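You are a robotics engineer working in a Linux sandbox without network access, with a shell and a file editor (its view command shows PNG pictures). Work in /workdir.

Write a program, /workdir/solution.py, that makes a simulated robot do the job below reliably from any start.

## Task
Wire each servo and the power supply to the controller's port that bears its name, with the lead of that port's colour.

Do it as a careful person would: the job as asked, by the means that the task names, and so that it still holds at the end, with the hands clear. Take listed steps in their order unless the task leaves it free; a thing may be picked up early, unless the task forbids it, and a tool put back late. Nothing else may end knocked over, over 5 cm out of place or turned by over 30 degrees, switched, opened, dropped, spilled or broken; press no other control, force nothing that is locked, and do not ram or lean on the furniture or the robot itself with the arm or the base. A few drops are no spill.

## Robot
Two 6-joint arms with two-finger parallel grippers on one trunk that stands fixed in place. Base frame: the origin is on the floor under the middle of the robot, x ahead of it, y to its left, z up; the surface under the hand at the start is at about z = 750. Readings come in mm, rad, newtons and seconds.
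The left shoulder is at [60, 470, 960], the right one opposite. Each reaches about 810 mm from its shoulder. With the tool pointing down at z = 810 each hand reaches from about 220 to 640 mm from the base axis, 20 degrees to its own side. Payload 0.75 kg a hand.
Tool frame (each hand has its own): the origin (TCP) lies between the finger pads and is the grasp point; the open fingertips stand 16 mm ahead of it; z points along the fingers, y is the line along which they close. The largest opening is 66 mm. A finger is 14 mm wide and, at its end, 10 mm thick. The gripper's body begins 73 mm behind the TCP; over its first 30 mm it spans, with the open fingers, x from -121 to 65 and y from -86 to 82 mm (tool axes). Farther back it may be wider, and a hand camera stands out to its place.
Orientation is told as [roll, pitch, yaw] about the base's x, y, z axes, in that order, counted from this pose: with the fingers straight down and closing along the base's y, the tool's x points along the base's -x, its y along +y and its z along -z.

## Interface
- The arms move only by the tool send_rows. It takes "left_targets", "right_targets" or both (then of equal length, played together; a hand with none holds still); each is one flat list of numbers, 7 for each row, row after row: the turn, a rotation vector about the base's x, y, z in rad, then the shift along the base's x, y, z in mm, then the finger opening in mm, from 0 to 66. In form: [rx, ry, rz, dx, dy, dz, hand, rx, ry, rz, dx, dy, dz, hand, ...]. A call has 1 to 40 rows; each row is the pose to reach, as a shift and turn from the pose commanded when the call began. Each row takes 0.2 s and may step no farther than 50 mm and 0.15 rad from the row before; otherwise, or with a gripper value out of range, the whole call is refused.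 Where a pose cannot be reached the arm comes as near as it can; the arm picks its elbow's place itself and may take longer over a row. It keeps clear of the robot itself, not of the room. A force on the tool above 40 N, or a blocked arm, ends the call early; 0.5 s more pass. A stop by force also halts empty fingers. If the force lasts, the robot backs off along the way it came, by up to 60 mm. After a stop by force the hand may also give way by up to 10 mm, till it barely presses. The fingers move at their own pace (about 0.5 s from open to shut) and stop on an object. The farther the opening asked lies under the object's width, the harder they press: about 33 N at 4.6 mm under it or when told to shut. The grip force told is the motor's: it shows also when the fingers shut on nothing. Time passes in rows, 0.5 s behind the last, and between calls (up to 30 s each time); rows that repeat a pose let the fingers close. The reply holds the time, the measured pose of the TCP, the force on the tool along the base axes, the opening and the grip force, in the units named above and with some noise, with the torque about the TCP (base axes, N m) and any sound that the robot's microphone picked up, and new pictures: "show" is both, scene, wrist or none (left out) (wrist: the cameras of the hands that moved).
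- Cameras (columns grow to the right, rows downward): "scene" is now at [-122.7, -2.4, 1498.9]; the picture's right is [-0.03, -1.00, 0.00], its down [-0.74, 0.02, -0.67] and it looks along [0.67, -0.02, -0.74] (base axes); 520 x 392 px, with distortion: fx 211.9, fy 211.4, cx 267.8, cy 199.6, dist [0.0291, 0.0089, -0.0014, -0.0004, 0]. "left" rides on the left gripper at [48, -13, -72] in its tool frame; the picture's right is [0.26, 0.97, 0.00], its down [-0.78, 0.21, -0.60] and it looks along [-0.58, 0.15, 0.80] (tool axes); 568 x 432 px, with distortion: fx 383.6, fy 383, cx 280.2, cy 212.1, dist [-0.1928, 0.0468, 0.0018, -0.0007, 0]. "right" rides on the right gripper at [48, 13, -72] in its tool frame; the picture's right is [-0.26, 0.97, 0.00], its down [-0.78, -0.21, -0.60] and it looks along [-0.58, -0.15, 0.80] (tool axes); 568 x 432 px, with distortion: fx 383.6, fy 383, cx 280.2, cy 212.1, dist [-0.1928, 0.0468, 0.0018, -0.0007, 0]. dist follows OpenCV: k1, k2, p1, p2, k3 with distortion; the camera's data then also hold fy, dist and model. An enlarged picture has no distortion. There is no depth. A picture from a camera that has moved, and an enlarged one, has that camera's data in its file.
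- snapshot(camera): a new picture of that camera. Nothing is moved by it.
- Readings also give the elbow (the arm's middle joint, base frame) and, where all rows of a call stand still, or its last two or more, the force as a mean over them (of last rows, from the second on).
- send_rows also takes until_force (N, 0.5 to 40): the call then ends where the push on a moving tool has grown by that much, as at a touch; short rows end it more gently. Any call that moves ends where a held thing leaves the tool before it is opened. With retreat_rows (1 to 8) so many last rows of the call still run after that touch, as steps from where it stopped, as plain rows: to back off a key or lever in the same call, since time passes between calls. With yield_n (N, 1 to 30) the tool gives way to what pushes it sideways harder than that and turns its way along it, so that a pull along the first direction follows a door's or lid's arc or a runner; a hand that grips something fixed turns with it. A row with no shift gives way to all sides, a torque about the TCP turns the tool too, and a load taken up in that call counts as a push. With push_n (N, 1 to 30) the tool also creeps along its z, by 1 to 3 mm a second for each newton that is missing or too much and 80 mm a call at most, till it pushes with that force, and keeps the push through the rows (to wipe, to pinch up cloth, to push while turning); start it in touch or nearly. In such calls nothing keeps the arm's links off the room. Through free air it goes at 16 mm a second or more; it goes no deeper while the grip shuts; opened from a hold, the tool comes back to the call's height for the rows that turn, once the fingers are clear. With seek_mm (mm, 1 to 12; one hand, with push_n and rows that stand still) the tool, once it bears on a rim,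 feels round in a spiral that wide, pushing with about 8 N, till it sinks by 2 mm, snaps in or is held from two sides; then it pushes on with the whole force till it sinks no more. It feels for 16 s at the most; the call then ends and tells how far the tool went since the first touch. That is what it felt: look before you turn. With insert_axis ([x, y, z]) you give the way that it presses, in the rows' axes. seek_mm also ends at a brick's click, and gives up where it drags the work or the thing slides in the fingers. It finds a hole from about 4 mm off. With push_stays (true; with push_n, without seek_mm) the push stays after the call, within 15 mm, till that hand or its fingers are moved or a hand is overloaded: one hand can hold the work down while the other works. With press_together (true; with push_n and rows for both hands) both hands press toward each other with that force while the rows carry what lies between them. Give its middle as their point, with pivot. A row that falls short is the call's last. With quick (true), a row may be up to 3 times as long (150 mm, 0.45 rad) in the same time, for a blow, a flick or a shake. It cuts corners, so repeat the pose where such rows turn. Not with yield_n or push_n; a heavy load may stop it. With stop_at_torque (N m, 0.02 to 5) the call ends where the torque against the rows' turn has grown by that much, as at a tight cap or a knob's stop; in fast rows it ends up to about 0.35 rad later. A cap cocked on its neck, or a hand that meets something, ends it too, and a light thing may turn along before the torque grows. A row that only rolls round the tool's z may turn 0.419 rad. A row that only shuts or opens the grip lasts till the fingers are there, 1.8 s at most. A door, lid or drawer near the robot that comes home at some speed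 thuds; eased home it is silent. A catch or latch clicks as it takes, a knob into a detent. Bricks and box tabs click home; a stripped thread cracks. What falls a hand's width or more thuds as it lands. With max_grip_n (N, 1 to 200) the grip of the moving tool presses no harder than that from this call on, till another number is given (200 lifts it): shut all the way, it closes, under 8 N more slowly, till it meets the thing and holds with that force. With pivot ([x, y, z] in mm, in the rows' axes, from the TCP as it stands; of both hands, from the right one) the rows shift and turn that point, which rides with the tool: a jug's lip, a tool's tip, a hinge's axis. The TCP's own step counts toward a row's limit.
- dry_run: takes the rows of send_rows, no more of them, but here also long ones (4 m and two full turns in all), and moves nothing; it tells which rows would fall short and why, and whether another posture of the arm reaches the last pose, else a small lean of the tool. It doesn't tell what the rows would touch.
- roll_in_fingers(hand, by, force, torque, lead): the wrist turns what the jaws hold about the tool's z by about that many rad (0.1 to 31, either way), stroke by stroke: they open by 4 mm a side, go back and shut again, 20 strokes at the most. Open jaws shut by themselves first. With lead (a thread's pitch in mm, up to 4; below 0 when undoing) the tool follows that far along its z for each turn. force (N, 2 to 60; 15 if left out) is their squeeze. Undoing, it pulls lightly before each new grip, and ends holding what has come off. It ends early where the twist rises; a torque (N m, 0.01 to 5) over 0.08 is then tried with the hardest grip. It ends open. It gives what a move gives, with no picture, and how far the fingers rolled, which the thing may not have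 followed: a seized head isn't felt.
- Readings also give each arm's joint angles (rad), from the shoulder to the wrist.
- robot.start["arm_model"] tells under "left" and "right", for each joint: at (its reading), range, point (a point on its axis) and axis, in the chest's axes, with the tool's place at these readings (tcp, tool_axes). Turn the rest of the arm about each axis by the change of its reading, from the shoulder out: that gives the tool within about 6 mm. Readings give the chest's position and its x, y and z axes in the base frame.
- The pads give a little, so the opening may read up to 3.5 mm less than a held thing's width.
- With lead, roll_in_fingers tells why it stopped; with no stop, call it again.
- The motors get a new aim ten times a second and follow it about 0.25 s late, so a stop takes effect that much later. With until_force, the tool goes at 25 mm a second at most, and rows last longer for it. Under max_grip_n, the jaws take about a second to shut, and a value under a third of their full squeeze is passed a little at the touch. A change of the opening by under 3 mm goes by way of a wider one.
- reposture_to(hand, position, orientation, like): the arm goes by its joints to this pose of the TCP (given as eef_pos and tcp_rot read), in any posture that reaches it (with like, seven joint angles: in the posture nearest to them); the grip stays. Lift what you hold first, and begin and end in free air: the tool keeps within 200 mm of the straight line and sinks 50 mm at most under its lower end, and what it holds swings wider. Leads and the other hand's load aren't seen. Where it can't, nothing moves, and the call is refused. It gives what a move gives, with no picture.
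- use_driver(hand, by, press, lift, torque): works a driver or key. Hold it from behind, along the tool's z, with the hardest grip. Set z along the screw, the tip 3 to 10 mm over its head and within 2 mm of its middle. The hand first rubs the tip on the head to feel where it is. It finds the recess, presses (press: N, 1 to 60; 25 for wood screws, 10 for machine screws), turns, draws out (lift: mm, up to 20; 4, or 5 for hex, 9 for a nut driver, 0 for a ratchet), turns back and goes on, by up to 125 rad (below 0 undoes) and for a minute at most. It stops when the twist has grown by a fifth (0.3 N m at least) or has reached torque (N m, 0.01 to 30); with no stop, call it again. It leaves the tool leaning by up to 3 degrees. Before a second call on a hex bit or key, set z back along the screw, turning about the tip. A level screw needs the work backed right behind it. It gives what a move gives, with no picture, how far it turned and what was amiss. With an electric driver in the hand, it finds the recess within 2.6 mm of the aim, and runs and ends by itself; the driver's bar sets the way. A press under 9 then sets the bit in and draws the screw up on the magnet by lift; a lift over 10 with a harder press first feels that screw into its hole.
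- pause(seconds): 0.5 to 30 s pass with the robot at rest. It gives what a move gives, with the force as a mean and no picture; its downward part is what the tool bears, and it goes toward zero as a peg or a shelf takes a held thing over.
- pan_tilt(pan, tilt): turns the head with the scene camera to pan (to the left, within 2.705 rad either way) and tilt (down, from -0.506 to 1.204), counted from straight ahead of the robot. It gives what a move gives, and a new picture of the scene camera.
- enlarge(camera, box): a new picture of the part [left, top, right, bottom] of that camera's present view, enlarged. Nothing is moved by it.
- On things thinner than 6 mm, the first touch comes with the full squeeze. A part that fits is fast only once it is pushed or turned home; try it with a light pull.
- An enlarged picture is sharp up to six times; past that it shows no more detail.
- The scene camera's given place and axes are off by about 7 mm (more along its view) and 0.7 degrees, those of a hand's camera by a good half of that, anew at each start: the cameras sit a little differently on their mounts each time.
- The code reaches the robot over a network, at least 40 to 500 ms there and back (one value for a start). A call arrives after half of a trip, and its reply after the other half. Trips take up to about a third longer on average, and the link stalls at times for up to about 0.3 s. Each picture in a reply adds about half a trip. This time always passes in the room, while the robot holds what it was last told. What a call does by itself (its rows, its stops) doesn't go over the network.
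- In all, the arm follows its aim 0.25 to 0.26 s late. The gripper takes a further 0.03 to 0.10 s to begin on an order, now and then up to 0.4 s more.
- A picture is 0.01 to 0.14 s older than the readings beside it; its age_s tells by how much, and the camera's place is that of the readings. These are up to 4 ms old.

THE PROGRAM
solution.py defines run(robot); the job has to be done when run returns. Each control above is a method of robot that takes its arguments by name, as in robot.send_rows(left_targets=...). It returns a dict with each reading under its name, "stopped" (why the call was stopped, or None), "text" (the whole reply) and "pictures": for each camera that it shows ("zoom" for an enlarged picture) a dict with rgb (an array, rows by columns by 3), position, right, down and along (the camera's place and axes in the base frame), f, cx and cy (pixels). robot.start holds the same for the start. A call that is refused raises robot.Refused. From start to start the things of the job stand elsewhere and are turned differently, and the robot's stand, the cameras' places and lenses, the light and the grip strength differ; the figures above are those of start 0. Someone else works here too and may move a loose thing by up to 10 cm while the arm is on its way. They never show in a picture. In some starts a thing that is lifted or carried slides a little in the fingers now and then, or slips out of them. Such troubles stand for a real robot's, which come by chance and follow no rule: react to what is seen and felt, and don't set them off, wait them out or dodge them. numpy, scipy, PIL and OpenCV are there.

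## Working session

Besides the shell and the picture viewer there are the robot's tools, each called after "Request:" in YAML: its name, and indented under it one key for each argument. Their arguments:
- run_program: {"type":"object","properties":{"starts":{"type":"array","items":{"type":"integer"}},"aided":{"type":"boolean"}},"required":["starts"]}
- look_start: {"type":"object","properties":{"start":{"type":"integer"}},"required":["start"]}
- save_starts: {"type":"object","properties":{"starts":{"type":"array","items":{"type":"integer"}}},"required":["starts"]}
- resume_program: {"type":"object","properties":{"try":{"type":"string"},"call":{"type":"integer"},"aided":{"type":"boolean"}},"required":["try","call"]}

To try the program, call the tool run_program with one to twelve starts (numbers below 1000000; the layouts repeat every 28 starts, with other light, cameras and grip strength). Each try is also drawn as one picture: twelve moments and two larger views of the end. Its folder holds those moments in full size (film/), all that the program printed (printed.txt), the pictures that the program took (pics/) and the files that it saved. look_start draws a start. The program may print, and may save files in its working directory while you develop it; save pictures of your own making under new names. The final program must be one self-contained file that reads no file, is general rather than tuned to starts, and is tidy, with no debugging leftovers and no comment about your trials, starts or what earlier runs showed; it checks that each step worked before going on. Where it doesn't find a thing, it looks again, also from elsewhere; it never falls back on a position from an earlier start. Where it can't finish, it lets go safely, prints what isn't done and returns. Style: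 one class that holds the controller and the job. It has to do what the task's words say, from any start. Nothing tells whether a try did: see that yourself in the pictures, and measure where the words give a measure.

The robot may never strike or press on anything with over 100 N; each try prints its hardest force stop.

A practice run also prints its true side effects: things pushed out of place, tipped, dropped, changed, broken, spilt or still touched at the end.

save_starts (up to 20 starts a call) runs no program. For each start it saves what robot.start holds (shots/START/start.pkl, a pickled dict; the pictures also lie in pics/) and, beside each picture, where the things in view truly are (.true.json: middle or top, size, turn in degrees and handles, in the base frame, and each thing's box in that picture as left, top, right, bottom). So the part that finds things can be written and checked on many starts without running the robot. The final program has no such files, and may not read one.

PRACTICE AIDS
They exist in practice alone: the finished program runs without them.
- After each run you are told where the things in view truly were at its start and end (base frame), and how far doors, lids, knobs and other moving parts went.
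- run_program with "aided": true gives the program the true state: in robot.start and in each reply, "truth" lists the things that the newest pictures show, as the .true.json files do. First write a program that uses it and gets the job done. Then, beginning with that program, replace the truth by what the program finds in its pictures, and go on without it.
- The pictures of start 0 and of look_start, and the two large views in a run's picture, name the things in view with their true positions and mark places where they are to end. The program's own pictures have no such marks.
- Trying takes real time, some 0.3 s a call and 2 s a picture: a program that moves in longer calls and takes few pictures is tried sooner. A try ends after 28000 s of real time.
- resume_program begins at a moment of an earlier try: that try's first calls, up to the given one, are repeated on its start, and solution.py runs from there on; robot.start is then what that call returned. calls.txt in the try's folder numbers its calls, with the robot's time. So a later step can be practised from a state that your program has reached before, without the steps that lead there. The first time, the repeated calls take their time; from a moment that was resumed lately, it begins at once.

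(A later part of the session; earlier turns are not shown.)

Request:
run_program:
  starts: [0]

```text
start 0: the program ran to its end; ended at 1504 s after 837 calls; force stops 0; side effects: none; picture: runs/012_start0/film.png
truly, at the start (base frame, mm): green lead middle [318.0, -58.0, 753.0]; green plug middle [324.0, 177.0, 756.0], turned -1.0 degrees; green plug middle [314.0, -292.0, 756.0], turned 179.0 degrees; red lead middle [379.0, -30.0, 753.0]; red plug middle [370.0, 204.0, 756.0], turned 2.0 degrees; red plug middle [387.0, -265.0, 756.0], turned -178.0 degrees; yellow lead middle [265.0, 65.0, 754.0]; yellow plug middle [289.0, 278.0, 756.0], turned -41.0 degrees; yellow plug middle [288.0, -161.0, 756.0], turned 168.0 degrees; blue lead middle [287.0, 61.0, 753.0]; blue plug middle [334.0, 290.0, 756.0], turned -14.0 degrees; blue plug middle [244.0, -169.0, 756.0], turned 170.0 degrees; flat brush middle [620.0, 115.0, 754.0], turned -2.0 degrees; liner brush middle [615.0, 50.0, 753.0], turned 3.0 degrees; fat round brush middle [620.0, -15.0, 754.0], turned -1.0 degrees; small canvas panel middle [633.0, -238.0, 755.0], turned -92.0 degrees
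truly, at the end (base frame, mm): green lead middle [302.0, -53.0, 770.0]; green plug middle [408.0, 73.0, 796.0], turned -90.0 degrees; green plug middle [408.0, -165.0, 796.0], turned -90.0 degrees; red lead middle [306.0, 144.0, 771.0]; red plug middle [409.0, 285.0, 796.0], turned -90.0 degrees; red plug middle [409.0, 31.0, 796.0], turned -90.0 degrees; yellow lead middle [314.0, -113.0, 791.0]; yellow plug middle [408.0, -11.0, 796.0], turned -89.0 degrees; yellow plug middle [408.0, -270.0, 796.0], turned -90.0 degrees; blue lead middle [303.0, 75.0, 772.0]; blue plug middle [408.0, 175.0, 796.0], turned -90.0 degrees; blue plug middle [408.0, -53.0, 796.0], turned -90.0 degrees
steps 16 failed 3 short: [0.0, 0.0, 0.1, 0.3, 0.1, -0.0, -0.1, 0.0]
```

```bash
cd /workdir && grep -E "STEP|TROUBLE|NOTE|closed|pushed|pulled|pinched|dry" runs/012*/out.txt | cut -c1-230
```

```text
[54] STEP connect right red [ -36.4 -275.     6.4] -> 21.0 (28, 8, 30, 2, False) 3.01  t 89.4
[69]   closed 15.1 before [ 0.5 -0.9 13.9] [-21.2  20.2 -31.9]
[94]    NOTE: the right tool went since the first touch: [0.5, 0.5, 2.1] | stops so far: 1 | stopped in row 2 (right hand): the arm was blocked;  [-1.1, -2.5, -0.5]
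[94]   pushed [-24.5  26.3  44.3]
[95]    NOTE: stops so far: 1 [1.0, 3.1, 0.0]
[97]   pulled; short 11.49 [2.3, 4.4, 0.3]
[98]    NOTE: stops so far: 1 [4.8, 10.8, -3.9]
[101]    NOTE: stops so far: 1 [0.7, 0.0, -3.7]
[102]    NOTE: stops so far: 1 [-2.4, -5.1, -0.4]
[102] TROUBLE the hand did not get where it was sent
[103]    NOTE: stops so far: 1 [4.3, 10.1, -3.4]
[104]    NOTE: stops so far: 1 [3.3, 7.2, -3.8]
[105]    NOTE: stops so far: 1 [0.2, 0.7, 2.3]
[106]    NOTE: stops so far: 1 [-3.7, -7.6, 6.2]
[107]    NOTE: stops so far: 1 [-2.2, -7.5, 5.5]
[108]    NOTE: stops so far: 1 [-1.4, -1.0, 3.4]
[109]    NOTE: stops so far: 1 [3.2, 7.7, -4.6]
[110]    NOTE: stops so far: 1 [1.0, 1.3, -4.4]
[111]    NOTE: stops so far: 1 [-2.0, 0.0, -3.0]
[122] STEP connect left green [-100.   167.9    6.5] -> 63.0 (18, 0, 0, 2, True) 0.8  t 212.6
[123]    NOTE: stops so far: 1 [-3.7, 5.5, 0.1]
[124]    NOTE: stops so far: 1 [-0.2, -0.7, 1.8]
[127]    NOTE: stops so far: 1 [0.3, -0.6, -4.9]
[128]    NOTE: stops so far: 1 [1.0, -2.7, -3.8]
[129]    NOTE: stops so far: 1 [0.2, -0.6, 1.7]
[130]    NOTE: stops so far: 1 [-3.1, 3.0, 1.4]
[133]    NOTE: stops so far: 1 [0.0, -0.8, 2.7]
[134]    NOTE: stops so far: 1 [-0.7, -0.5, 2.6]
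[137]    NOTE: stops so far: 1 [0.1, -1.0, 2.1]
[138]    NOTE: stops so far: 1 [-2.6, 4.0, 2.9]
[139]    NOTE: stops so far: 1 [-2.2, 4.4, 1.5]
[140]    NOTE: stops so far: 1 [-3.9, 4.5, 2.9]
[140]   closed 14.7 before [ 2.4  0.2 16.5] [ 0.1 18.1  0.1]
[141]    NOTE: stops so far: 1 [0.6, 0.1, -4.8]
[142]    NOTE: stops so far: 1 [1.0, -1.6, -3.3]
[145]    NOTE: stops so far: 1 [0.3, -1.0, -4.1]
[146]    NOTE: stops so far: 1 [-3.1, 4.5, 1.2]
[147]    NOTE: stops so far: 1 [0.3, -0.6, 2.2]
[150]    NOTE: stops so far: 1 [-3.4, 3.5, 1.9]
[151]    NOTE: stops so far: 1 [-2.5, 6.0, 1.2]
[152]    NOTE: stops so far: 1 [-2.8, 5.3, 1.7]
[155]    NOTE: stops so far: 1 [-4.5, 5.1, 0.1]
[158]    NOTE: stops so far: 1 [-4.4, 6.1, 0.6]
[159]    NOTE: the left tool went since the first touch: [8.6, 1.0, 0.7] | heard: snap | stops so far: 1 | stopped in row 2 (left hand): it sank and bears again, or is held from two sides;  [-1.5, 0.0, 1.9]
[159]   pushed [-14.5  62.6  46.6]
[160]    NOTE: stops so far: 1 [4.4, -5.9, 3.1]
[162]   pulled; short 0.29 [5.2, -5.1, 1.4]
[163]    NOTE: stops so far: 1 [1.4, -2.5, 0.7]
[164]    NOTE: stops so far: 1 [2.1, -3.6, -3.8]
[165]    NOTE: stops so far: 1 [2.0, -0.9, -3.7]
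[166]    NOTE: stops so far: 1 [2.7, -1.0, -1.6]
[177] STEP connect left red [-69.3 -51.5   6.1] -> 21.0 (18, 0, -15, 2, False) 0.84  t 303.1
[178]    NOTE: stops so far: 1 [-2.9, 6.1, -0.1]
[179]    NOTE: stops so far: 1 [-1.5, 2.5, 1.8]
[182]    NOTE: stops so far: 1 [1.4, -0.2, -3.3]
[183]    NOTE: stops so far: 1 [-3.4, 10.5, -1.6]
[184]    NOTE: stops so far: 1 [-0.9, 0.2, 2.2]
[187]    NOTE: stops so far: 1 [-0.5, -0.1, 2.7]
[188]    NOTE: stops so far: 1 [-3.7, 6.8, 2.0]
[189]    NOTE: stops so far: 1 [-1.9, 3.2, 2.4]
[192]    NOTE: stops so far: 1 [0.1, -1.0, 2.1]
[193]    NOTE: stops so far: 1 [-4.9, 8.6, 3.0]
[194]    NOTE: stops so far: 1 [-1.1, 1.6, 2.4]
[195]    NOTE: stops so far: 1 [-0.4, 0.6, 3.3]
[196]    NOTE: stops so far: 1 [2.8, -6.4, 4.8]
[197]    NOTE: stops so far: 1 [1.2, -1.7, 2.4]
[198]    NOTE: stops so far: 1 [5.6, -10.5, -0.2]
[199]    NOTE: stops so far: 1 [-2.0, 5.7, -0.3]
[199]   closed 15.0 before [ 1.   0.  10.5] [ 5.1 17.5 15.7]
[200]    NOTE: stops so far: 1 [3.3, -7.3, -3.7]
[201]    NOTE: stops so far: 1 [5.4, -11.7, -2.8]
[204]    NOTE: stops so far: 1 [0.2, -1.7, -4.3]
[205]    NOTE: stops so far: 1 [3.4, -9.1, -2.7]
[206]    NOTE: stops so far: 1 [3.4, -7.6, -1.6]
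[209]    NOTE: stops so far: 1 [-2.7, 6.3, 0.6]
[210]    NOTE: stops so far: 1 [-4.4, 6.8, 0.7]
[211]    NOTE: stops so far: 1 [-3.4, 5.5, 0.7]
[214]    NOTE: stops so far: 1 [-4.4, 5.9, 1.6]
[215]    NOTE: stops so far: 1 [-4.2, 6.5, 0.8]
[218]    NOTE: stops so far: 1 [-3.9, 7.1, 2.7]
[219]    NOTE: stops so far: 1 [-3.7, 7.2, 1.6]
[220]    NOTE: stops so far: 1 [-4.5, 7.0, 2.0]
[221]    NOTE: stops so far: 1 [-3.8, 6.7, 0.8]
[222]    NOTE: stops so far: 1 [-4.5, 6.8, 1.0]
[223]    NOTE: the left tool went since the first touch: [6.8, 0.4, 0.3] | heard: snap | stops so far: 1 | stopped in row 2 (left hand): it sank and bears again, or is held from two sides;  [-0.5, 0.7, 0.0]
[223]   pushed [-14.7  20.8  47. ]
[224]    NOTE: stops so far: 1 [3.7, -5.0, 2.9]
[226]   pulled; short 0.63 [5.9, -6.8, 2.1]
[227]    NOTE: stops so far: 1 [2.7, -5.7, -0.4]
[228]    NOTE: stops so far: 1 [2.9, -4.7, -3.4]
[229]    NOTE: stops so far: 1 [1.3, -1.7, -4.0]
[230]    NOTE: stops so far: 1 [1.7, 0.1, -2.5]
[238] STEP connect left yellow [-134.   271.4    6.4] -> -21.0 (23, 0, 0, 2, False) 0.21  t 404.1
[239]    NOTE: stops so far: 1 [-4.0, 7.4, -0.5]
[240]    NOTE: stops so far: 1 [-2.8, 7.1, 1.2]
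[243]    NOTE: stops so far: 1 [0.5, -2.3, -4.1]
[244]    NOTE: stops so far: 1 [2.9, -5.0, -2.5]
[245]    NOTE: stops so far: 1 [0.9, 0.7, 2.0]
[246]    NOTE: stops so far: 1 [-2.6, 3.4, 1.0]
[249]    NOTE: stops so far: 1 [-0.2, -1.4, 3.1]
[250]    NOTE: stops so far: 1 [0.7, -1.5, 2.5]
[253]    NOTE: stops so far: 1 [0.5, -0.6, 2.7]
[254]    NOTE: stops so far: 1 [-1.5, 0.4, 3.9]
[255]    NOTE: stops so far: 1 [0.4, 0.5, 1.4]
[256]    NOTE: stops so far: 1 [-2.5, 2.3, 0.9]
[257]    NOTE: stops so far: 1 [-1.7, 3.0, 1.6]
[257]   closed 15.0 before [-0.7 -0.2 12.3] [-0.1 22.9 -0.1]
[258]    NOTE: stops so far: 1 [0.0, 1.1, -4.5]
[261]    NOTE: stops so far: 1 [0.7, -0.2, -4.6]
[262]    NOTE: stops so far: 1 [-2.5, 7.6, 1.8]
[265]    NOTE: stops so far: 1 [-4.1, 7.0, 0.8]
[266]    NOTE: stops so far: 1 [-3.0, 6.0, 2.1]
[267]    NOTE: stops so far: 1 [-3.6, 8.7, 1.6]
[270]    NOTE: stops so far: 1 [-4.9, 7.4, 1.5]
[271]    NOTE: stops so far: 1 [-4.6, 8.5, 1.1]
[272]    NOTE: stops so far: 1 [-4.7, 7.8, 0.8]
[275]    NOTE: stops so far: 1 [-3.8, 7.3, 0.8]
[276]    NOTE: stops so far: 1 [-4.7, 8.4, 1.1]
[277]    NOTE: stops so far: 1 [-4.9, 7.5, 1.6]
[278]    NOTE: stops so far: 1 [-4.6, 8.3, 0.7]
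[279]    NOTE: stops so far: 1 [-4.6, 7.6, 1.8]
[280]    NOTE: the left tool went since the first touch: [8.3, 3.6, 3.2] | heard: snap | stops so far: 1 | stopped in row 2 (left hand): it sank and bears again, or is held from two sides;  [0.0, 0.9, -1.1]
[280]   pushed [-15.3 -19.1  48.2]
[281]    NOTE: stops so far: 1 [5.1, -7.9, 0.5]
[283]   pulled; short 0.78 [5.0, -6.8, 0.7]
[284]    NOTE: stops so far: 1 [2.3, -3.9, -1.9]
[285]    NOTE: stops so far: 1 [4.6, -6.5, -4.3]
[286]    NOTE: stops so far: 1 [1.0, -2.4, -3.9]
[287]    NOTE: stops so far: 1 [0.6, 0.2, -1.6]
[294] STEP connect right green [-108.8 -312.2    6.5] -> -175.2 (18, 0, 0, 2, False) 0.19  t 509.6
[295]    NOTE: stops so far: 1 [-3.0, -5.2, 1.3]
[296]    NOTE: stops so far: 1 [-0.1, 0.5, 2.8]
[299]    NOTE: stops so far: 1 [1.3, -0.3, -4.3]
[300]    NOTE: stops so far: 1 [3.9, 4.1, -2.1]
[301]    NOTE: stops so far: 1 [1.2, 2.0, 2.5]
[302]    NOTE: stops so far: 1 [-1.2, -1.9, 1.6]
[305]    NOTE: stops so far: 1 [0.2, 0.0, 3.0]
[306]    NOTE: stops so far: 1 [1.4, 0.9, 3.0]
[309]    NOTE: stops so far: 1 [-1.3, -0.1, 2.2]
[310]    NOTE: stops so far: 1 [-0.7, -0.1, 1.7]
[311]    NOTE: stops so far: 1 [-2.2, -1.8, 2.0]
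[312]    NOTE: stops so far: 1 [-3.5, -3.8, 1.5]
[313]    NOTE: stops so far: 1 [-1.9, -1.4, 0.5]
[313]   closed 14.7 before [ 1.2  0.7 11.7] [ 0.3 18.1 -0.1]
[314]    NOTE: stops so far: 1 [-0.1, -0.5, -4.0]
[317]    NOTE: stops so far: 1 [-0.2, 0.2, -4.9]
[318]    NOTE: stops so far: 1 [-3.4, -4.4, 0.9]
[321]    NOTE: stops so far: 1 [-3.2, -3.9, 2.1]
[322]    NOTE: stops so far: 1 [-4.1, -4.8, 0.9]
[325]    NOTE: stops so far: 1 [-4.2, -4.0, 0.5]
[326]    NOTE: stops so far: 1 [-3.4, -4.8, 1.2]
[329]    NOTE: stops so far: 1 [-3.4, -3.2, 1.4]
[330]    NOTE: stops so far: 1 [-3.8, -4.6, 1.2]
[331]    NOTE: stops so far: 1 [-4.0, -4.1, 2.0]
[332]    NOTE: stops so far: 1 [-4.2, -4.1, 0.4]
[333]    NOTE: stops so far: 1 [-3.9, -4.7, 1.2]
[334]    NOTE: the right tool went since the first touch: [0.9, -1.6, -2.3] | stops so far: 1 [-8.0, 2.8, -4.6]
[334]   pushed [ -22.1 -172.9   41.8]
[335]    NOTE: stops so far: 1 [-6.2, 4.5, -6.2]
[337]   pulled; short 8.19 [-7.8, 3.1, -4.7]
[338]    NOTE: stops so far: 1 [4.5, 4.6, -3.5]
[340] TROUBLE the green plug sits badly in the fingers
[341]    NOTE: stops so far: 1 [4.8, 5.5, -4.0]
[342]    NOTE: stops so far: 1 [-2.9, -5.8, 0.3]
[343]    NOTE: stops so far: 1 [-3.5, -4.7, 2.1]
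[344]    NOTE: stops so far: 1 [-1.7, -2.7, 2.4]
[345]    NOTE: stops so far: 1 [3.3, 4.6, -3.7]
[346]    NOTE: stops so far: 1 [-0.1, -0.1, -4.3]
[347]    NOTE: stops so far: 1 [0.6, 0.9, -3.8]
[354] STEP connect right yellow [-124.8 -195.5    6.3] -> -279.6 (18, 0, 0, 2, False) 0.44  t 629.4
[355]    NOTE: stops so far: 1 [-2.3, -2.4, 1.0]
[356]    NOTE: stops so far: 1 [-1.1, 1.1, 1.9]
[359]    NOTE: stops so far: 1 [1.1, -0.3, -4.2]
[360]    NOTE: stops so far: 1 [-2.2, -4.9, -0.8]
[361]    NOTE: stops so far: 1 [1.7, 0.7, 2.3]
[362]    NOTE: stops so far: 1 [0.1, 2.6, 3.1]
[365]    NOTE: stops so far: 1 [0.6, 1.7, 2.3]
[366]    NOTE: stops so far: 1 [0.5, 1.6, 2.9]
[369]    NOTE: stops so far: 1 [0.4, 1.4, 2.0]
[370]    NOTE: stops so far: 1 [0.1, 1.0, 1.3]
[371]    NOTE: stops so far: 1 [-1.1, -1.3, 1.9]
[371]   closed 15.0 before [ 1.2 -0.2 11.9] [-0.  18.1  0.1]
[372]    NOTE: stops so far: 1 [0.0, 0.3, -4.8]
[373]    NOTE: stops so far: 1 [-0.4, -0.4, -5.3]
[376]    NOTE: stops so far: 1 [-0.5, 0.2, -4.4]
[377]    NOTE: stops so far: 1 [5.4, 3.9, -1.9]
[380]    NOTE: stops so far: 1 [-1.1, 0.4, 2.4]
[381]    NOTE: stops so far: 1 [-1.0, -0.8, 1.8]
[382]    NOTE: stops so far: 1 [-4.3, -2.6, 1.9]
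[383]    NOTE: stops so far: 1 [-5.1, -3.5, 1.9]
[384]    NOTE: stops so far: 1 [-4.3, -3.3, 0.4]
[387]    NOTE: stops so far: 1 [-3.9, -3.7, 1.2]
[388]    NOTE: stops so far: 1 [-4.2, -3.8, 1.3]
[389]    NOTE: stops so far: 1 [-4.2, -2.4, 1.5]
[392]    NOTE: stops so far: 1 [-3.7, -4.0, 0.2]
[393]    NOTE: stops so far: 1 [-3.8, -2.2, 0.5]
[394]    NOTE: stops so far: 1 [-5.7, -3.0, 1.0]
[395]    NOTE: stops so far: 1 [-4.1, -2.3, 0.6]
[396]    NOTE: stops so far: 1 [-4.2, -2.3, -0.1]
[397]    NOTE: the right tool went since the first touch: [5.4, 0.2, 0.2] | heard: snap | stops so far: 1 | stopped in row 2 (right hand): it sank and bears again, or is held from two sides;  [-0.1, 0.6, 4.0]
[397]   pushed [ -14.2 -279.2   46.4]
[398]    NOTE: stops so far: 1 [1.9, 1.8, 4.3]
[400]   pulled; short -0.33 [2.5, 1.8, 3.6]
[401]    NOTE: stops so far: 1 [2.0, 1.9, 0.1]
[402]    NOTE: stops so far: 1 [3.9, 2.7, -3.9]
[403]    NOTE: stops so far: 1 [0.9, 0.4, -4.4]
[404]    NOTE: stops so far: 1 [0.6, -0.5, -3.9]
[412] STEP connect right green [ -87.  -144.4    6.3] -> -175.2 (18, 0, 0, 2, False) 0.0  t 727.2
[413]    NOTE: stops so far: 1 [-3.3, -4.6, 0.1]
[414]    NOTE: stops so far: 1 [0.9, 1.8, 3.6]
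[417]    NOTE: stops so far: 1 [0.3, 0.3, -3.8]
[418]    NOTE: stops so far: 1 [-3.4, -4.8, -0.7]
[419]    NOTE: stops so far: 1 [-0.7, 0.7, 2.0]
[420]    NOTE: stops so far: 1 [-1.4, 1.2, 0.1]
[423]    NOTE: stops so far: 1 [-2.6, -4.3, 2.4]
[424]    NOTE: stops so far: 1 [-3.3, -4.4, 2.5]
[425]    NOTE: stops so far: 1 [-3.3, -3.9, 2.0]
[428]    NOTE: stops so far: 1 [-3.7, -3.9, 3.8]
[429]    NOTE: stops so far: 1 [-2.9, -4.8, 4.2]
[429]   closed 14.9 before [ 0.4 -0.2 11.5] [-0.  17.9  0.1]
[430]    NOTE: stops so far: 1 [2.7, 4.7, -4.0]
[431]    NOTE: stops so far: 1 [3.1, 5.5, -4.6]
[434]    NOTE: stops so far: 1 [0.7, 0.6, -4.2]
[435]    NOTE: stops so far: 1 [3.5, 6.3, -2.9]
[438]    NOTE: stops so far: 1 [-1.4, -1.8, 2.5]
[439]    NOTE: stops so far: 1 [-2.7, -3.4, 2.8]
[440]    NOTE: stops so far: 1 [-4.2, -4.1, 0.6]
[443]    NOTE: stops so far: 1 [-5.0, -4.8, 1.4]
[444]    NOTE: stops so far: 1 [-4.0, -3.5, 1.9]
[447]    NOTE: stops so far: 1 [-4.0, -4.0, 1.9]
[448]    NOTE: the right tool went since the first touch: [7.0, -0.6, 0.3] | heard: snap | stops so far: 1 | stopped in row 2 (right hand): it sank and bears again, or is held from two sides;  [-0.2, 0.5, 5.5]
[448]   pushed [ -13.8 -174.5   46.1]
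[449]    NOTE: stops so far: 1 [2.3, 2.9, 3.6]
[451]   pulled; short -0.63 [3.0, 3.3, 0.9]
[452]    NOTE: stops so far: 1 [0.0, -0.7, -1.3]
[453]    NOTE: stops so far: 1 [5.0, 4.7, -3.6]
[454]    NOTE: stops so far: 1 [1.0, 0.3, -3.8]
[455]    NOTE: stops so far: 1 [1.6, -0.4, -3.1]
[463] STEP connect right blue [-179.7 -179.9    6.6] -> -63.0 (18, -8, 0, 2, False) 1.49  t 810.2
[464]    NOTE: stops so far: 1 [-1.9, -7.1, -0.5]
[465]    NOTE: stops so far: 1 [-2.8, -6.1, 0.8]
[468]    NOTE: stops so far: 1 [0.7, 0.4, -3.7]
[469]    NOTE: stops so far: 1 [3.5, 6.9, -0.7]
[470]    NOTE: stops so far: 1 [0.1, 1.5, 2.5]
[471]    NOTE: stops so far: 1 [-0.9, -1.5, 1.4]
[474]    NOTE: stops so far: 1 [1.4, 1.6, 1.9]
[475]    NOTE: stops so far: 1 [0.6, 1.8, 2.3]
[478]    NOTE: stops so far: 1 [0.0, 1.0, 3.0]
[479]    NOTE: stops so far: 1 [3.2, 3.1, 10.7]
[479]   closed 15.0 before [ 1.3 -0.  12. ] [ 8.1 18.3 -0.1]
[480]    NOTE: stops so far: 1 [0.6, -1.1, -4.3]
[481]    NOTE: stops so far: 1 [0.4, -0.4, -4.7]
[484]    NOTE: stops so far: 1 [0.1, -0.2, -5.3]
[485]    NOTE: stops so far: 1 [-4.0, -8.8, 0.4]
[488]    NOTE: stops so far: 1 [-2.9, -6.1, 2.2]
[489]    NOTE: stops so far: 1 [-0.3, 0.2, 3.1]
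[490]    NOTE: stops so far: 1 [-0.2, -2.4, 1.6]
[491]    NOTE: stops so far: 1 [-4.2, -7.5, 0.6]
[492]    NOTE: stops so far: 1 [-3.8, -6.8, 0.6]
[495]    NOTE: stops so far: 1 [-5.2, -7.3, 0.8]
[496]    NOTE: stops so far: 1 [-5.0, -7.1, 1.8]
[499]    NOTE: stops so far: 1 [-4.9, -7.7, 1.9]
[500]    NOTE: stops so far: 1 [-4.8, -7.5, 1.0]
[501]    NOTE: stops so far: 1 [-5.1, -7.4, 1.0]
[502]    NOTE: stops so far: 1 [-4.1, -8.8, 0.8]
[503]    NOTE: stops so far: 1 [-5.2, -8.0, 1.5]
[504]    NOTE: the right tool went since the first touch: [8.3, -1.1, 1.7] | heard: snap | stops so far: 1 | stopped in row 2 (right hand): it sank and bears again, or is held from two sides;  [-1.3, -1.2, 2.0]
[504]   pushed [-15.3 -62.8  46.6]
[505]    NOTE: stops so far: 1 [3.7, 4.7, 1.4]
[507]   pulled; short -1.47 [3.9, 4.9, 1.6]
[508]    NOTE: stops so far: 1 [0.8, 1.1, -0.7]
[509]    NOTE: stops so far: 1 [5.4, 7.9, -3.0]
[510]    NOTE: stops so far: 1 [0.8, -0.7, -4.7]
[511]    NOTE: heard: pop | stops so far: 1 [0.2, 1.2, -3.7]
[517] STEP connect right yellow [ -26.7 -265.     6.5] -> -279.6 (13, 0, 0, -3, False) 2.17  t 917.4
[518]    NOTE: stops so far: 1 [-3.8, -3.7, 0.5]
[519]    NOTE: stops so far: 1 [1.5, 0.8, 2.4]
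[522]    NOTE: stops so far: 1 [0.3, 1.1, -3.1]
[523]    NOTE: stops so far: 1 [-4.8, -3.5, -0.9]
[524]    NOTE: stops so far: 1 [0.6, 0.1, 2.3]
[527]    NOTE: stops so far: 1 [-3.3, -2.2, 2.0]
[528]    NOTE: stops so far: 1 [-4.4, -2.7, 2.3]
[531]    NOTE: stops so far: 1 [0.6, 1.1, 2.3]
[532]    NOTE: stops so far: 1 [-0.1, 1.0, 1.8]
[533]    NOTE: stops so far: 1 [0.2, 1.4, 2.7]
[533]   closed 15.1 before [-3.3  0.2 13.9] [-0.1 13.3  0.2]
[534]    NOTE: stops so far: 1 [4.4, 4.1, -5.2]
[535]    NOTE: stops so far: 1 [4.0, 2.6, -5.1]
[538]    NOTE: stops so far: 1 [4.4, 3.6, -3.3]
[539]    NOTE: stops so far: 1 [-1.1, -1.8, -2.4]
[542]    NOTE: stops so far: 1 [-3.2, -2.1, 1.3]
[543]    NOTE: stops so far: 1 [-4.0, -3.2, 0.5]
[546]    NOTE: stops so far: 1 [-3.3, -2.8, 0.7]
[549]    NOTE: stops so far: 1 [-5.4, -3.2, 1.0]
[550]    NOTE: stops so far: 1 [-4.0, -1.4, 1.3]
[551]    NOTE: stops so far: 1 [-4.8, -2.5, 1.6]
[552]    NOTE: stops so far: 1 [-4.5, -2.1, 1.6]
[553]    NOTE: stops so far: 1 [-4.7, -2.8, 1.4]
[554]    NOTE: the right tool went since the first touch: [8.4, -1.1, 0.6] | heard: snap | stops so far: 1 | stopped in row 2 (right hand): it sank and bears again, or is held from two sides;  [-2.5, -0.8, 5.5]
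[554]   pushed [ -14.2 -279.2   46.6]
[555]    NOTE: stops so far: 1 [2.9, 1.6, 3.0]
[557]   pulled; short -0.29 [3.3, 1.7, 3.2]
[558]    NOTE: stops so far: 1 [0.6, 1.0, -0.7]
[559]    NOTE: stops so far: 1 [4.6, 2.9, -2.9]
[560]    NOTE: stops so far: 1 [1.4, 1.1, -4.1]
[561]    NOTE: stops so far: 1 [1.3, -0.4, -4.3]
[566] STEP connect left blue [-90.3 279.    6.3] -> 165.6 (18, 0, 0, 2, False) 0.05  t 998.4
[567]    NOTE: stops so far: 1 [-2.2, 3.6, 1.0]
[568]    NOTE: stops so far: 1 [-1.5, 2.8, 2.0]
[571]    NOTE: stops so far: 1 [0.6, -0.4, -4.8]
[572]    NOTE: stops so far: 1 [3.9, -4.6, -2.6]
[573]    NOTE: stops so far: 1 [1.0, -0.8, 2.7]
[574]    NOTE: stops so far: 1 [-1.2, 0.8, 2.0]
[577]    NOTE: stops so far: 1 [-1.5, -0.6, 2.5]
[580]    NOTE: stops so far: 1 [1.2, -1.4, 2.2]
[581]    NOTE: stops so far: 1 [-1.1, 1.1, 2.6]
[581]   closed 14.8 before [ 0.9 -0.1 12.2] [-0.  18.1 -0.3]
[582]    NOTE: stops so far: 1 [-0.2, -0.5, -5.3]
[583]    NOTE: stops so far: 1 [1.2, -0.3, -5.3]
[586]    NOTE: stops so far: 1 [0.6, 0.2, -4.9]
[587]    NOTE: stops so far: 1 [-3.2, 3.7, 1.4]
[588]    NOTE: stops so far: 1 [1.6, -0.1, 2.2]
[591]    NOTE: stops so far: 1 [-2.7, 2.5, 1.6]
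[592]    NOTE: stops so far: 1 [-1.6, 2.0, 0.6]
[593]    NOTE: stops so far: 1 [-3.7, 3.3, 1.0]
[594]    NOTE: stops so far: 1 [-3.1, 3.1, 1.4]
[597]    NOTE: stops so far: 1 [-3.3, 4.4, 1.0]
[600]    NOTE: stops so far: 1 [-3.7, 3.1, 1.1]
[601]    NOTE: stops so far: 1 [-4.8, 3.8, 1.3]
[602]    NOTE: stops so far: 1 [-4.0, 4.0, 1.8]
[603]    NOTE: stops so far: 1 [-4.0, 4.2, 0.6]
[604]    NOTE: stops so far: 1 [-2.8, 3.4, 1.7]
[605]    NOTE: the left tool went since the first touch: [6.5, -0.1, 0.3] | heard: snap | stops so far: 1 | stopped in row 2 (left hand): it sank and bears again, or is held from two sides;  [-0.3, -1.5, 5.6]
[605]   pushed [-14.4 165.1  46.6]
[606]    NOTE: stops so far: 1 [2.4, -2.4, 4.9]
[608]   pulled; short -0.15 [3.3, -2.6, 3.6]
[609]    NOTE: stops so far: 1 [1.0, -0.2, -0.2]
[610]    NOTE: stops so far: 1 [3.2, -2.8, -3.9]
[611]    NOTE: stops so far: 1 [0.7, -1.4, -4.2]
[612]    NOTE: stops so far: 1 [0.0, -0.1, -2.0]
[618] STEP drag_cable left red [-53.  153.    2.2] -> 275.6 (30, 0, 0, 'pinch') 41.53 [-115.5  253. ] t 1086.1
[619]    NOTE: stops so far: 1 [-3.3, 4.2, -0.1]
[620]    NOTE: stops so far: 1 [-1.2, -0.1, 2.1]
[621]    NOTE: stops so far: 1 [0.0, -1.4, 1.9]
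[622]    NOTE: stops so far: 1 [-1.3, -0.6, 2.0]
[623]    NOTE: stops so far: 1 [0.2, -1.4, 2.9]
[624]    NOTE: stops so far: 1 [-3.7, 1.1, 7.0]
[624]   pinched 2.4
[627]    NOTE: stops so far: 1 [1.0, -2.2, -2.1]
[628]    NOTE: stops so far: 1 [1.1, -1.2, -5.1]
[629]    NOTE: heard: pop | stops so far: 1 [1.6, -4.5, -3.5]
[630]    NOTE: stops so far: 1 [-0.6, -0.4, 2.2]
[631]    NOTE: stops so far: 1 [-1.6, 1.1, 1.8]
[632]    NOTE: stops so far: 1 [-1.4, -0.2, 3.5]
[633]    NOTE: stops so far: 1 [0.3, -0.8, -5.2]
[634]    NOTE: stops so far: 1 [0.7, 0.1, -3.1]
[635]    NOTE: stops so far: 1 [-3.4, 0.2, -2.1]
[640] STEP connect left blue [-61.6 298.3   6.2] -> 165.6 (18, 0, 15, 2, False) 0.86  t 1124.8
[641]    NOTE: stops so far: 1 [-2.6, 2.6, 0.9]
[642]    NOTE: stops so far: 1 [0.4, -1.1, 2.4]
[645]    NOTE: stops so far: 1 [1.1, -0.3, -4.0]
[646]    NOTE: stops so far: 1 [4.5, -3.6, -2.1]
[647]    NOTE: stops so far: 1 [0.4, 0.0, 2.7]
[648]    NOTE: stops so far: 1 [-0.8, 0.3, 1.8]
[651]    NOTE: stops so far: 1 [-4.0, 2.5, 1.9]
[652]    NOTE: stops so far: 1 [-1.1, 0.8, 2.3]
[653]    NOTE: stops so far: 1 [-2.9, 1.5, 2.2]
[654]    NOTE: stops so far: 1 [-2.1, 1.1, 2.5]
[655]    NOTE: stops so far: 1 [-1.2, 0.2, 2.8]
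[658]    NOTE: stops so far: 1 [-3.3, 2.5, 2.5]
[659]    NOTE: stops so far: 1 [-4.2, 1.5, 1.4]
[660]    NOTE: stops so far: 1 [-2.8, 2.1, 2.2]
[660]   closed 14.8 before [ 1.1 -0.3 12.1] [ -4.8  17.5 -16. ]
[661]    NOTE: stops so far: 1 [0.0, 0.5, -5.0]
[662]    NOTE: stops so far: 1 [1.6, -1.3, -4.8]
[665]    NOTE: stops so far: 1 [0.5, 0.1, -5.1]
[666]    NOTE: stops so far: 1 [-3.0, 3.8, 1.2]
[667]    NOTE: stops so far: 1 [-2.3, 4.7, 1.1]
[670]    NOTE: stops so far: 1 [-3.2, 2.4, 1.7]
[671]    NOTE: stops so far: 1 [-4.1, 3.7, 1.4]
[672]    NOTE: stops so far: 1 [-3.5, 3.5, 1.0]
[675]    NOTE: stops so far: 1 [-4.8, 3.3, 0.8]
[676]    NOTE: stops so far: 1 [-3.8, 4.1, 0.8]
[677]    NOTE: stops so far: 1 [-3.1, 3.8, 1.5]
[678]    NOTE: stops so far: 1 [-3.2, 4.5, 1.2]
[679]    NOTE: stops so far: 1 [-4.7, 3.9, 2.6]
[682]    NOTE: stops so far: 1 [-4.7, 3.2, 0.4]
[683]    NOTE: stops so far: 1 [-3.7, 3.7, 1.2]
[684]    NOTE: stops so far: 1 [-3.9, 4.3, 0.4]
[685]    NOTE: stops so far: 1 [-3.9, 4.3, 1.0]
[686]    NOTE: stops so far: 1 [-3.5, 3.8, 1.1]
[687]    NOTE: the left tool went since the first touch: [8.6, 1.1, 0.7] | heard: snap | stops so far: 1 | stopped in row 2 (left hand): it sank and bears again, or is held from two sides;  [0.6, -2.2, 6.3]
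[687]   pushed [-13.7 165.4  45.1]
[688]    NOTE: stops so far: 1 [3.6, -4.2, 3.3]
[690]   pulled; short -0.77 [3.6, -3.6, 1.7]
[691]    NOTE: stops so far: 1 [2.2, -1.9, -1.4]
[692]    NOTE: stops so far: 1 [4.9, -4.8, -2.4]
[693]    NOTE: stops so far: 1 [1.3, -0.5, -4.3]
[694]    NOTE: stops so far: 1 [1.3, 0.0, -3.2]
[698] STEP reseat right blue [-16.4 -63.   46.2] -> -63.0 (18, 0, 0, 2, False) 0.0  t 1234.3
[699]    NOTE: stops so far: 1 [-3.8, -8.1, -0.1]
[700]    NOTE: stops so far: 1 [-2.9, -4.7, 1.3]
[703]    NOTE: stops so far: 1 [0.4, 0.8, -4.2]
[704]    NOTE: stops so far: 1 [-5.6, -7.0, -0.6]
[705]    NOTE: stops so far: 1 [1.4, 0.7, 2.4]
[706]    NOTE: stops so far: 1 [1.2, 0.9, 1.9]
[709]    NOTE: stops so far: 1 [-4.6, -6.0, 1.9]
[710]    NOTE: stops so far: 1 [-4.2, -5.5, 1.2]
[713]    NOTE: stops so far: 1 [-0.4, -0.5, 2.7]
[714]    NOTE: stops so far: 1 [-2.6, -3.2, 1.0]
[715]    NOTE: stops so far: 1 [-0.7, -1.1, 1.5]
[716]    NOTE: stops so far: 1 [-2.1, -3.6, 0.9]
[717]    NOTE: stops so far: 1 [0.3, -0.7, 0.6]
[718]    NOTE: stops so far: 1 [-1.7, -3.7, -0.9]
[719]    NOTE: stops so far: 1 [-2.5, -3.6, 0.3]
[720]    NOTE: stops so far: 1 [-1.1, -0.3, -0.9]
[720]   closed 15.1 before [-0.4  0.8 11. ] [ 0.3 17.9 -0.2]
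[721]    NOTE: the right tool went since the first touch: [1.4, -0.6, 0.3] | stops so far: 1 [-16.6, -7.3, -3.3]
[721]   pushed [-14.4 -61.1  46.1]
[722]    NOTE: stops so far: 1 [-7.3, 4.0, 0.6]
[724]   pulled; short -0.88 [-7.8, 1.8, 1.1]
[725]    NOTE: stops so far: 1 [-5.2, 4.4, 0.7]
[726]    NOTE: stops so far: 1 [3.6, 9.1, -7.3]
[727]    NOTE: stops so far: 1 [1.4, 1.3, -4.1]
[728]    NOTE: stops so far: 1 [2.4, 0.1, 0.0]
[732] STEP reseat right yellow [-15.6 -21.   46.2] -> -21.0 (18, 0, 0, 2, False) 0.11  t 1304.4
[733]    NOTE: stops so far: 1 [-4.4, -7.5, -0.2]
[734]    NOTE: stops so far: 1 [-2.5, -3.7, 1.4]
[737]    NOTE: stops so far: 1 [0.5, 0.2, -3.8]
[738]    NOTE: stops so far: 1 [-5.6, -8.9, -1.5]
[739]    NOTE: stops so far: 1 [0.4, 0.8, 2.7]
[740]    NOTE: stops so far: 1 [-1.9, -3.9, 1.6]
[741]    NOTE: stops so far: 1 [0.0, -0.4, 0.1]
[742]    NOTE: stops so far: 1 [0.2, 1.9, -0.9]
[743]    NOTE: stops so far: 1 [3.1, 5.1, -1.5]
[744]    NOTE: stops so far: 1 [-0.1, 1.4, -2.2]
[747]    NOTE: stops so far: 1 [-5.4, -7.3, 0.5]
[747] TROUBLE the hand did not get where it was sent
[748]    NOTE: stops so far: 1 [-3.6, -7.7, 1.9]
[749]    NOTE: stops so far: 1 [5.5, 9.6, -2.3]
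[750]    NOTE: stops so far: 1 [0.3, 0.4, -4.1]
[751]    NOTE: stops so far: 1 [2.0, -0.2, -3.0]
[755] STEP reseat right yellow [-15.6 -21.   46.2] -> -21.0 (23, 0, 0, 2, False) 1.12  t 1344.2
[756]    NOTE: stops so far: 1 [-3.2, -7.4, 0.3]
[757]    NOTE: stops so far: 1 [-3.1, -7.6, 1.3]
[760]    NOTE: stops so far: 1 [0.7, 0.6, -4.5]
[761]    NOTE: stops so far: 1 [-4.2, -7.4, -0.7]
[762]    NOTE: stops so far: 1 [-0.3, 0.3, 2.2]
[763]    NOTE: stops so far: 1 [0.2, 0.7, 2.5]
[766]    NOTE: stops so far: 1 [-4.3, -7.5, 2.0]
[767]    NOTE: stops so far: 1 [-2.0, -4.3, 1.9]
[768]    NOTE: stops so far: 1 [-3.7, -5.2, 2.0]
[769]    NOTE: stops so far: 1 [-3.8, -8.0, 1.5]
[772]    NOTE: stops so far: 1 [-0.7, -1.8, 2.5]
[773]    NOTE: stops so far: 1 [0.9, 2.3, 1.3]
[774]    NOTE: stops so far: 1 [-1.0, -2.0, 2.0]
[775]    NOTE: stops so far: 1 [-4.4, -7.6, 0.1]
[776]    NOTE: stops so far: 1 [-3.6, -6.8, 0.5]
[777]    NOTE: stops so far: 1 [-2.5, -4.2, -0.4]
[778]    NOTE: stops so far: 1 [-1.8, -2.6, -0.9]
[779]    NOTE: stops so far: 1 [-2.8, -3.4, -1.3]
[779]   closed 15.0 before [-0.5 -1.3 10.3] [-0.1 23.   0.1]
[780]    NOTE: the right tool went since the first touch: [0.9, -1.1, 0.1] | stops so far: 1 [-15.7, -10.2, 1.9]
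[780]   pushed [-14.9 -19.7  47.2]
[781]    NOTE: stops so far: 1 [-9.2, -2.0, 2.4]
[783]   pulled; short 0.52 [-9.5, -1.8, 2.9]
[784]    NOTE: stops so far: 1 [-5.8, 2.8, 4.8]
[785]    NOTE: stops so far: 1 [5.1, 10.0, -5.3]
[786]    NOTE: stops so far: 1 [0.2, 1.6, -4.4]
[787]    NOTE: stops so far: 1 [0.8, 0.6, -3.2]
[791] STEP connect left red [-110.   307.     6.5] -> 275.6 (18, 0, 0, 2, False) 0.61  t 1418.9
[792]    NOTE: stops so far: 1 [-2.5, 2.9, 1.0]
[793]    NOTE: stops so far: 1 [0.9, -1.4, 2.3]
[796]    NOTE: stops so far: 1 [1.1, -0.7, -4.8]
[797]    NOTE: stops so far: 1 [-3.1, 3.6, -0.2]
[798]    NOTE: stops so far: 1 [1.0, -1.2, 2.9]
[801]    NOTE: stops so far: 1 [1.3, -0.8, 1.8]
[804]    NOTE: stops so far: 1 [1.0, -1.2, 3.2]
[805]    NOTE: stops so far: 1 [-0.3, -1.0, 4.4]
[805]   closed 15.2 before [ 0.9 -0.1 12.1] [ 0.1 17.8 -0.3]
[806]    NOTE: stops so far: 1 [0.3, -0.1, -4.9]
[809]    NOTE: stops so far: 1 [0.5, 0.4, -3.8]
[810]    NOTE: stops so far: 1 [0.8, -1.8, -2.4]
[813]    NOTE: stops so far: 1 [-2.4, 0.5, 1.8]
[814]    NOTE: stops so far: 1 [-3.4, 2.0, 2.3]
[815]    NOTE: stops so far: 1 [-4.4, 2.5, 0.7]
[818]    NOTE: stops so far: 1 [-4.6, 2.7, 1.2]
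[819]    NOTE: stops so far: 1 [-3.0, 2.6, 0.4]
[822]    NOTE: stops so far: 1 [-4.5, 3.1, 0.7]
[823]    NOTE: stops so far: 1 [-3.0, 2.7, 1.2]
[824]    NOTE: stops so far: 1 [-3.7, 2.8, 1.0]
[825]    NOTE: stops so far: 1 [-3.7, 3.2, 1.3]
[826]    NOTE: stops so far: 1 [-4.8, 2.5, 0.6]
[827]    NOTE: the left tool went since the first touch: [5.8, 0.0, 0.4] | heard: snap | stops so far: 1 | stopped in row 2 (left hand): it sank and bears again, or is held from two sides;  [-3.3, 1.5, 5.1]
[827]   pushed [-14.5 275.3  46.6]
[828]    NOTE: stops so far: 1 [4.4, -1.1, 3.1]
[830]   pulled; short 0.39 [4.2, -2.4, 1.0]
[831]    NOTE: stops so far: 1 [1.2, -1.1, -0.1]
[832]    NOTE: stops so far: 1 [4.2, -1.9, -3.5]
[833]    NOTE: stops so far: 1 [0.4, 0.4, -4.3]
[834]    NOTE: stops so far: 1 [1.7, -0.6, -3.6]
```

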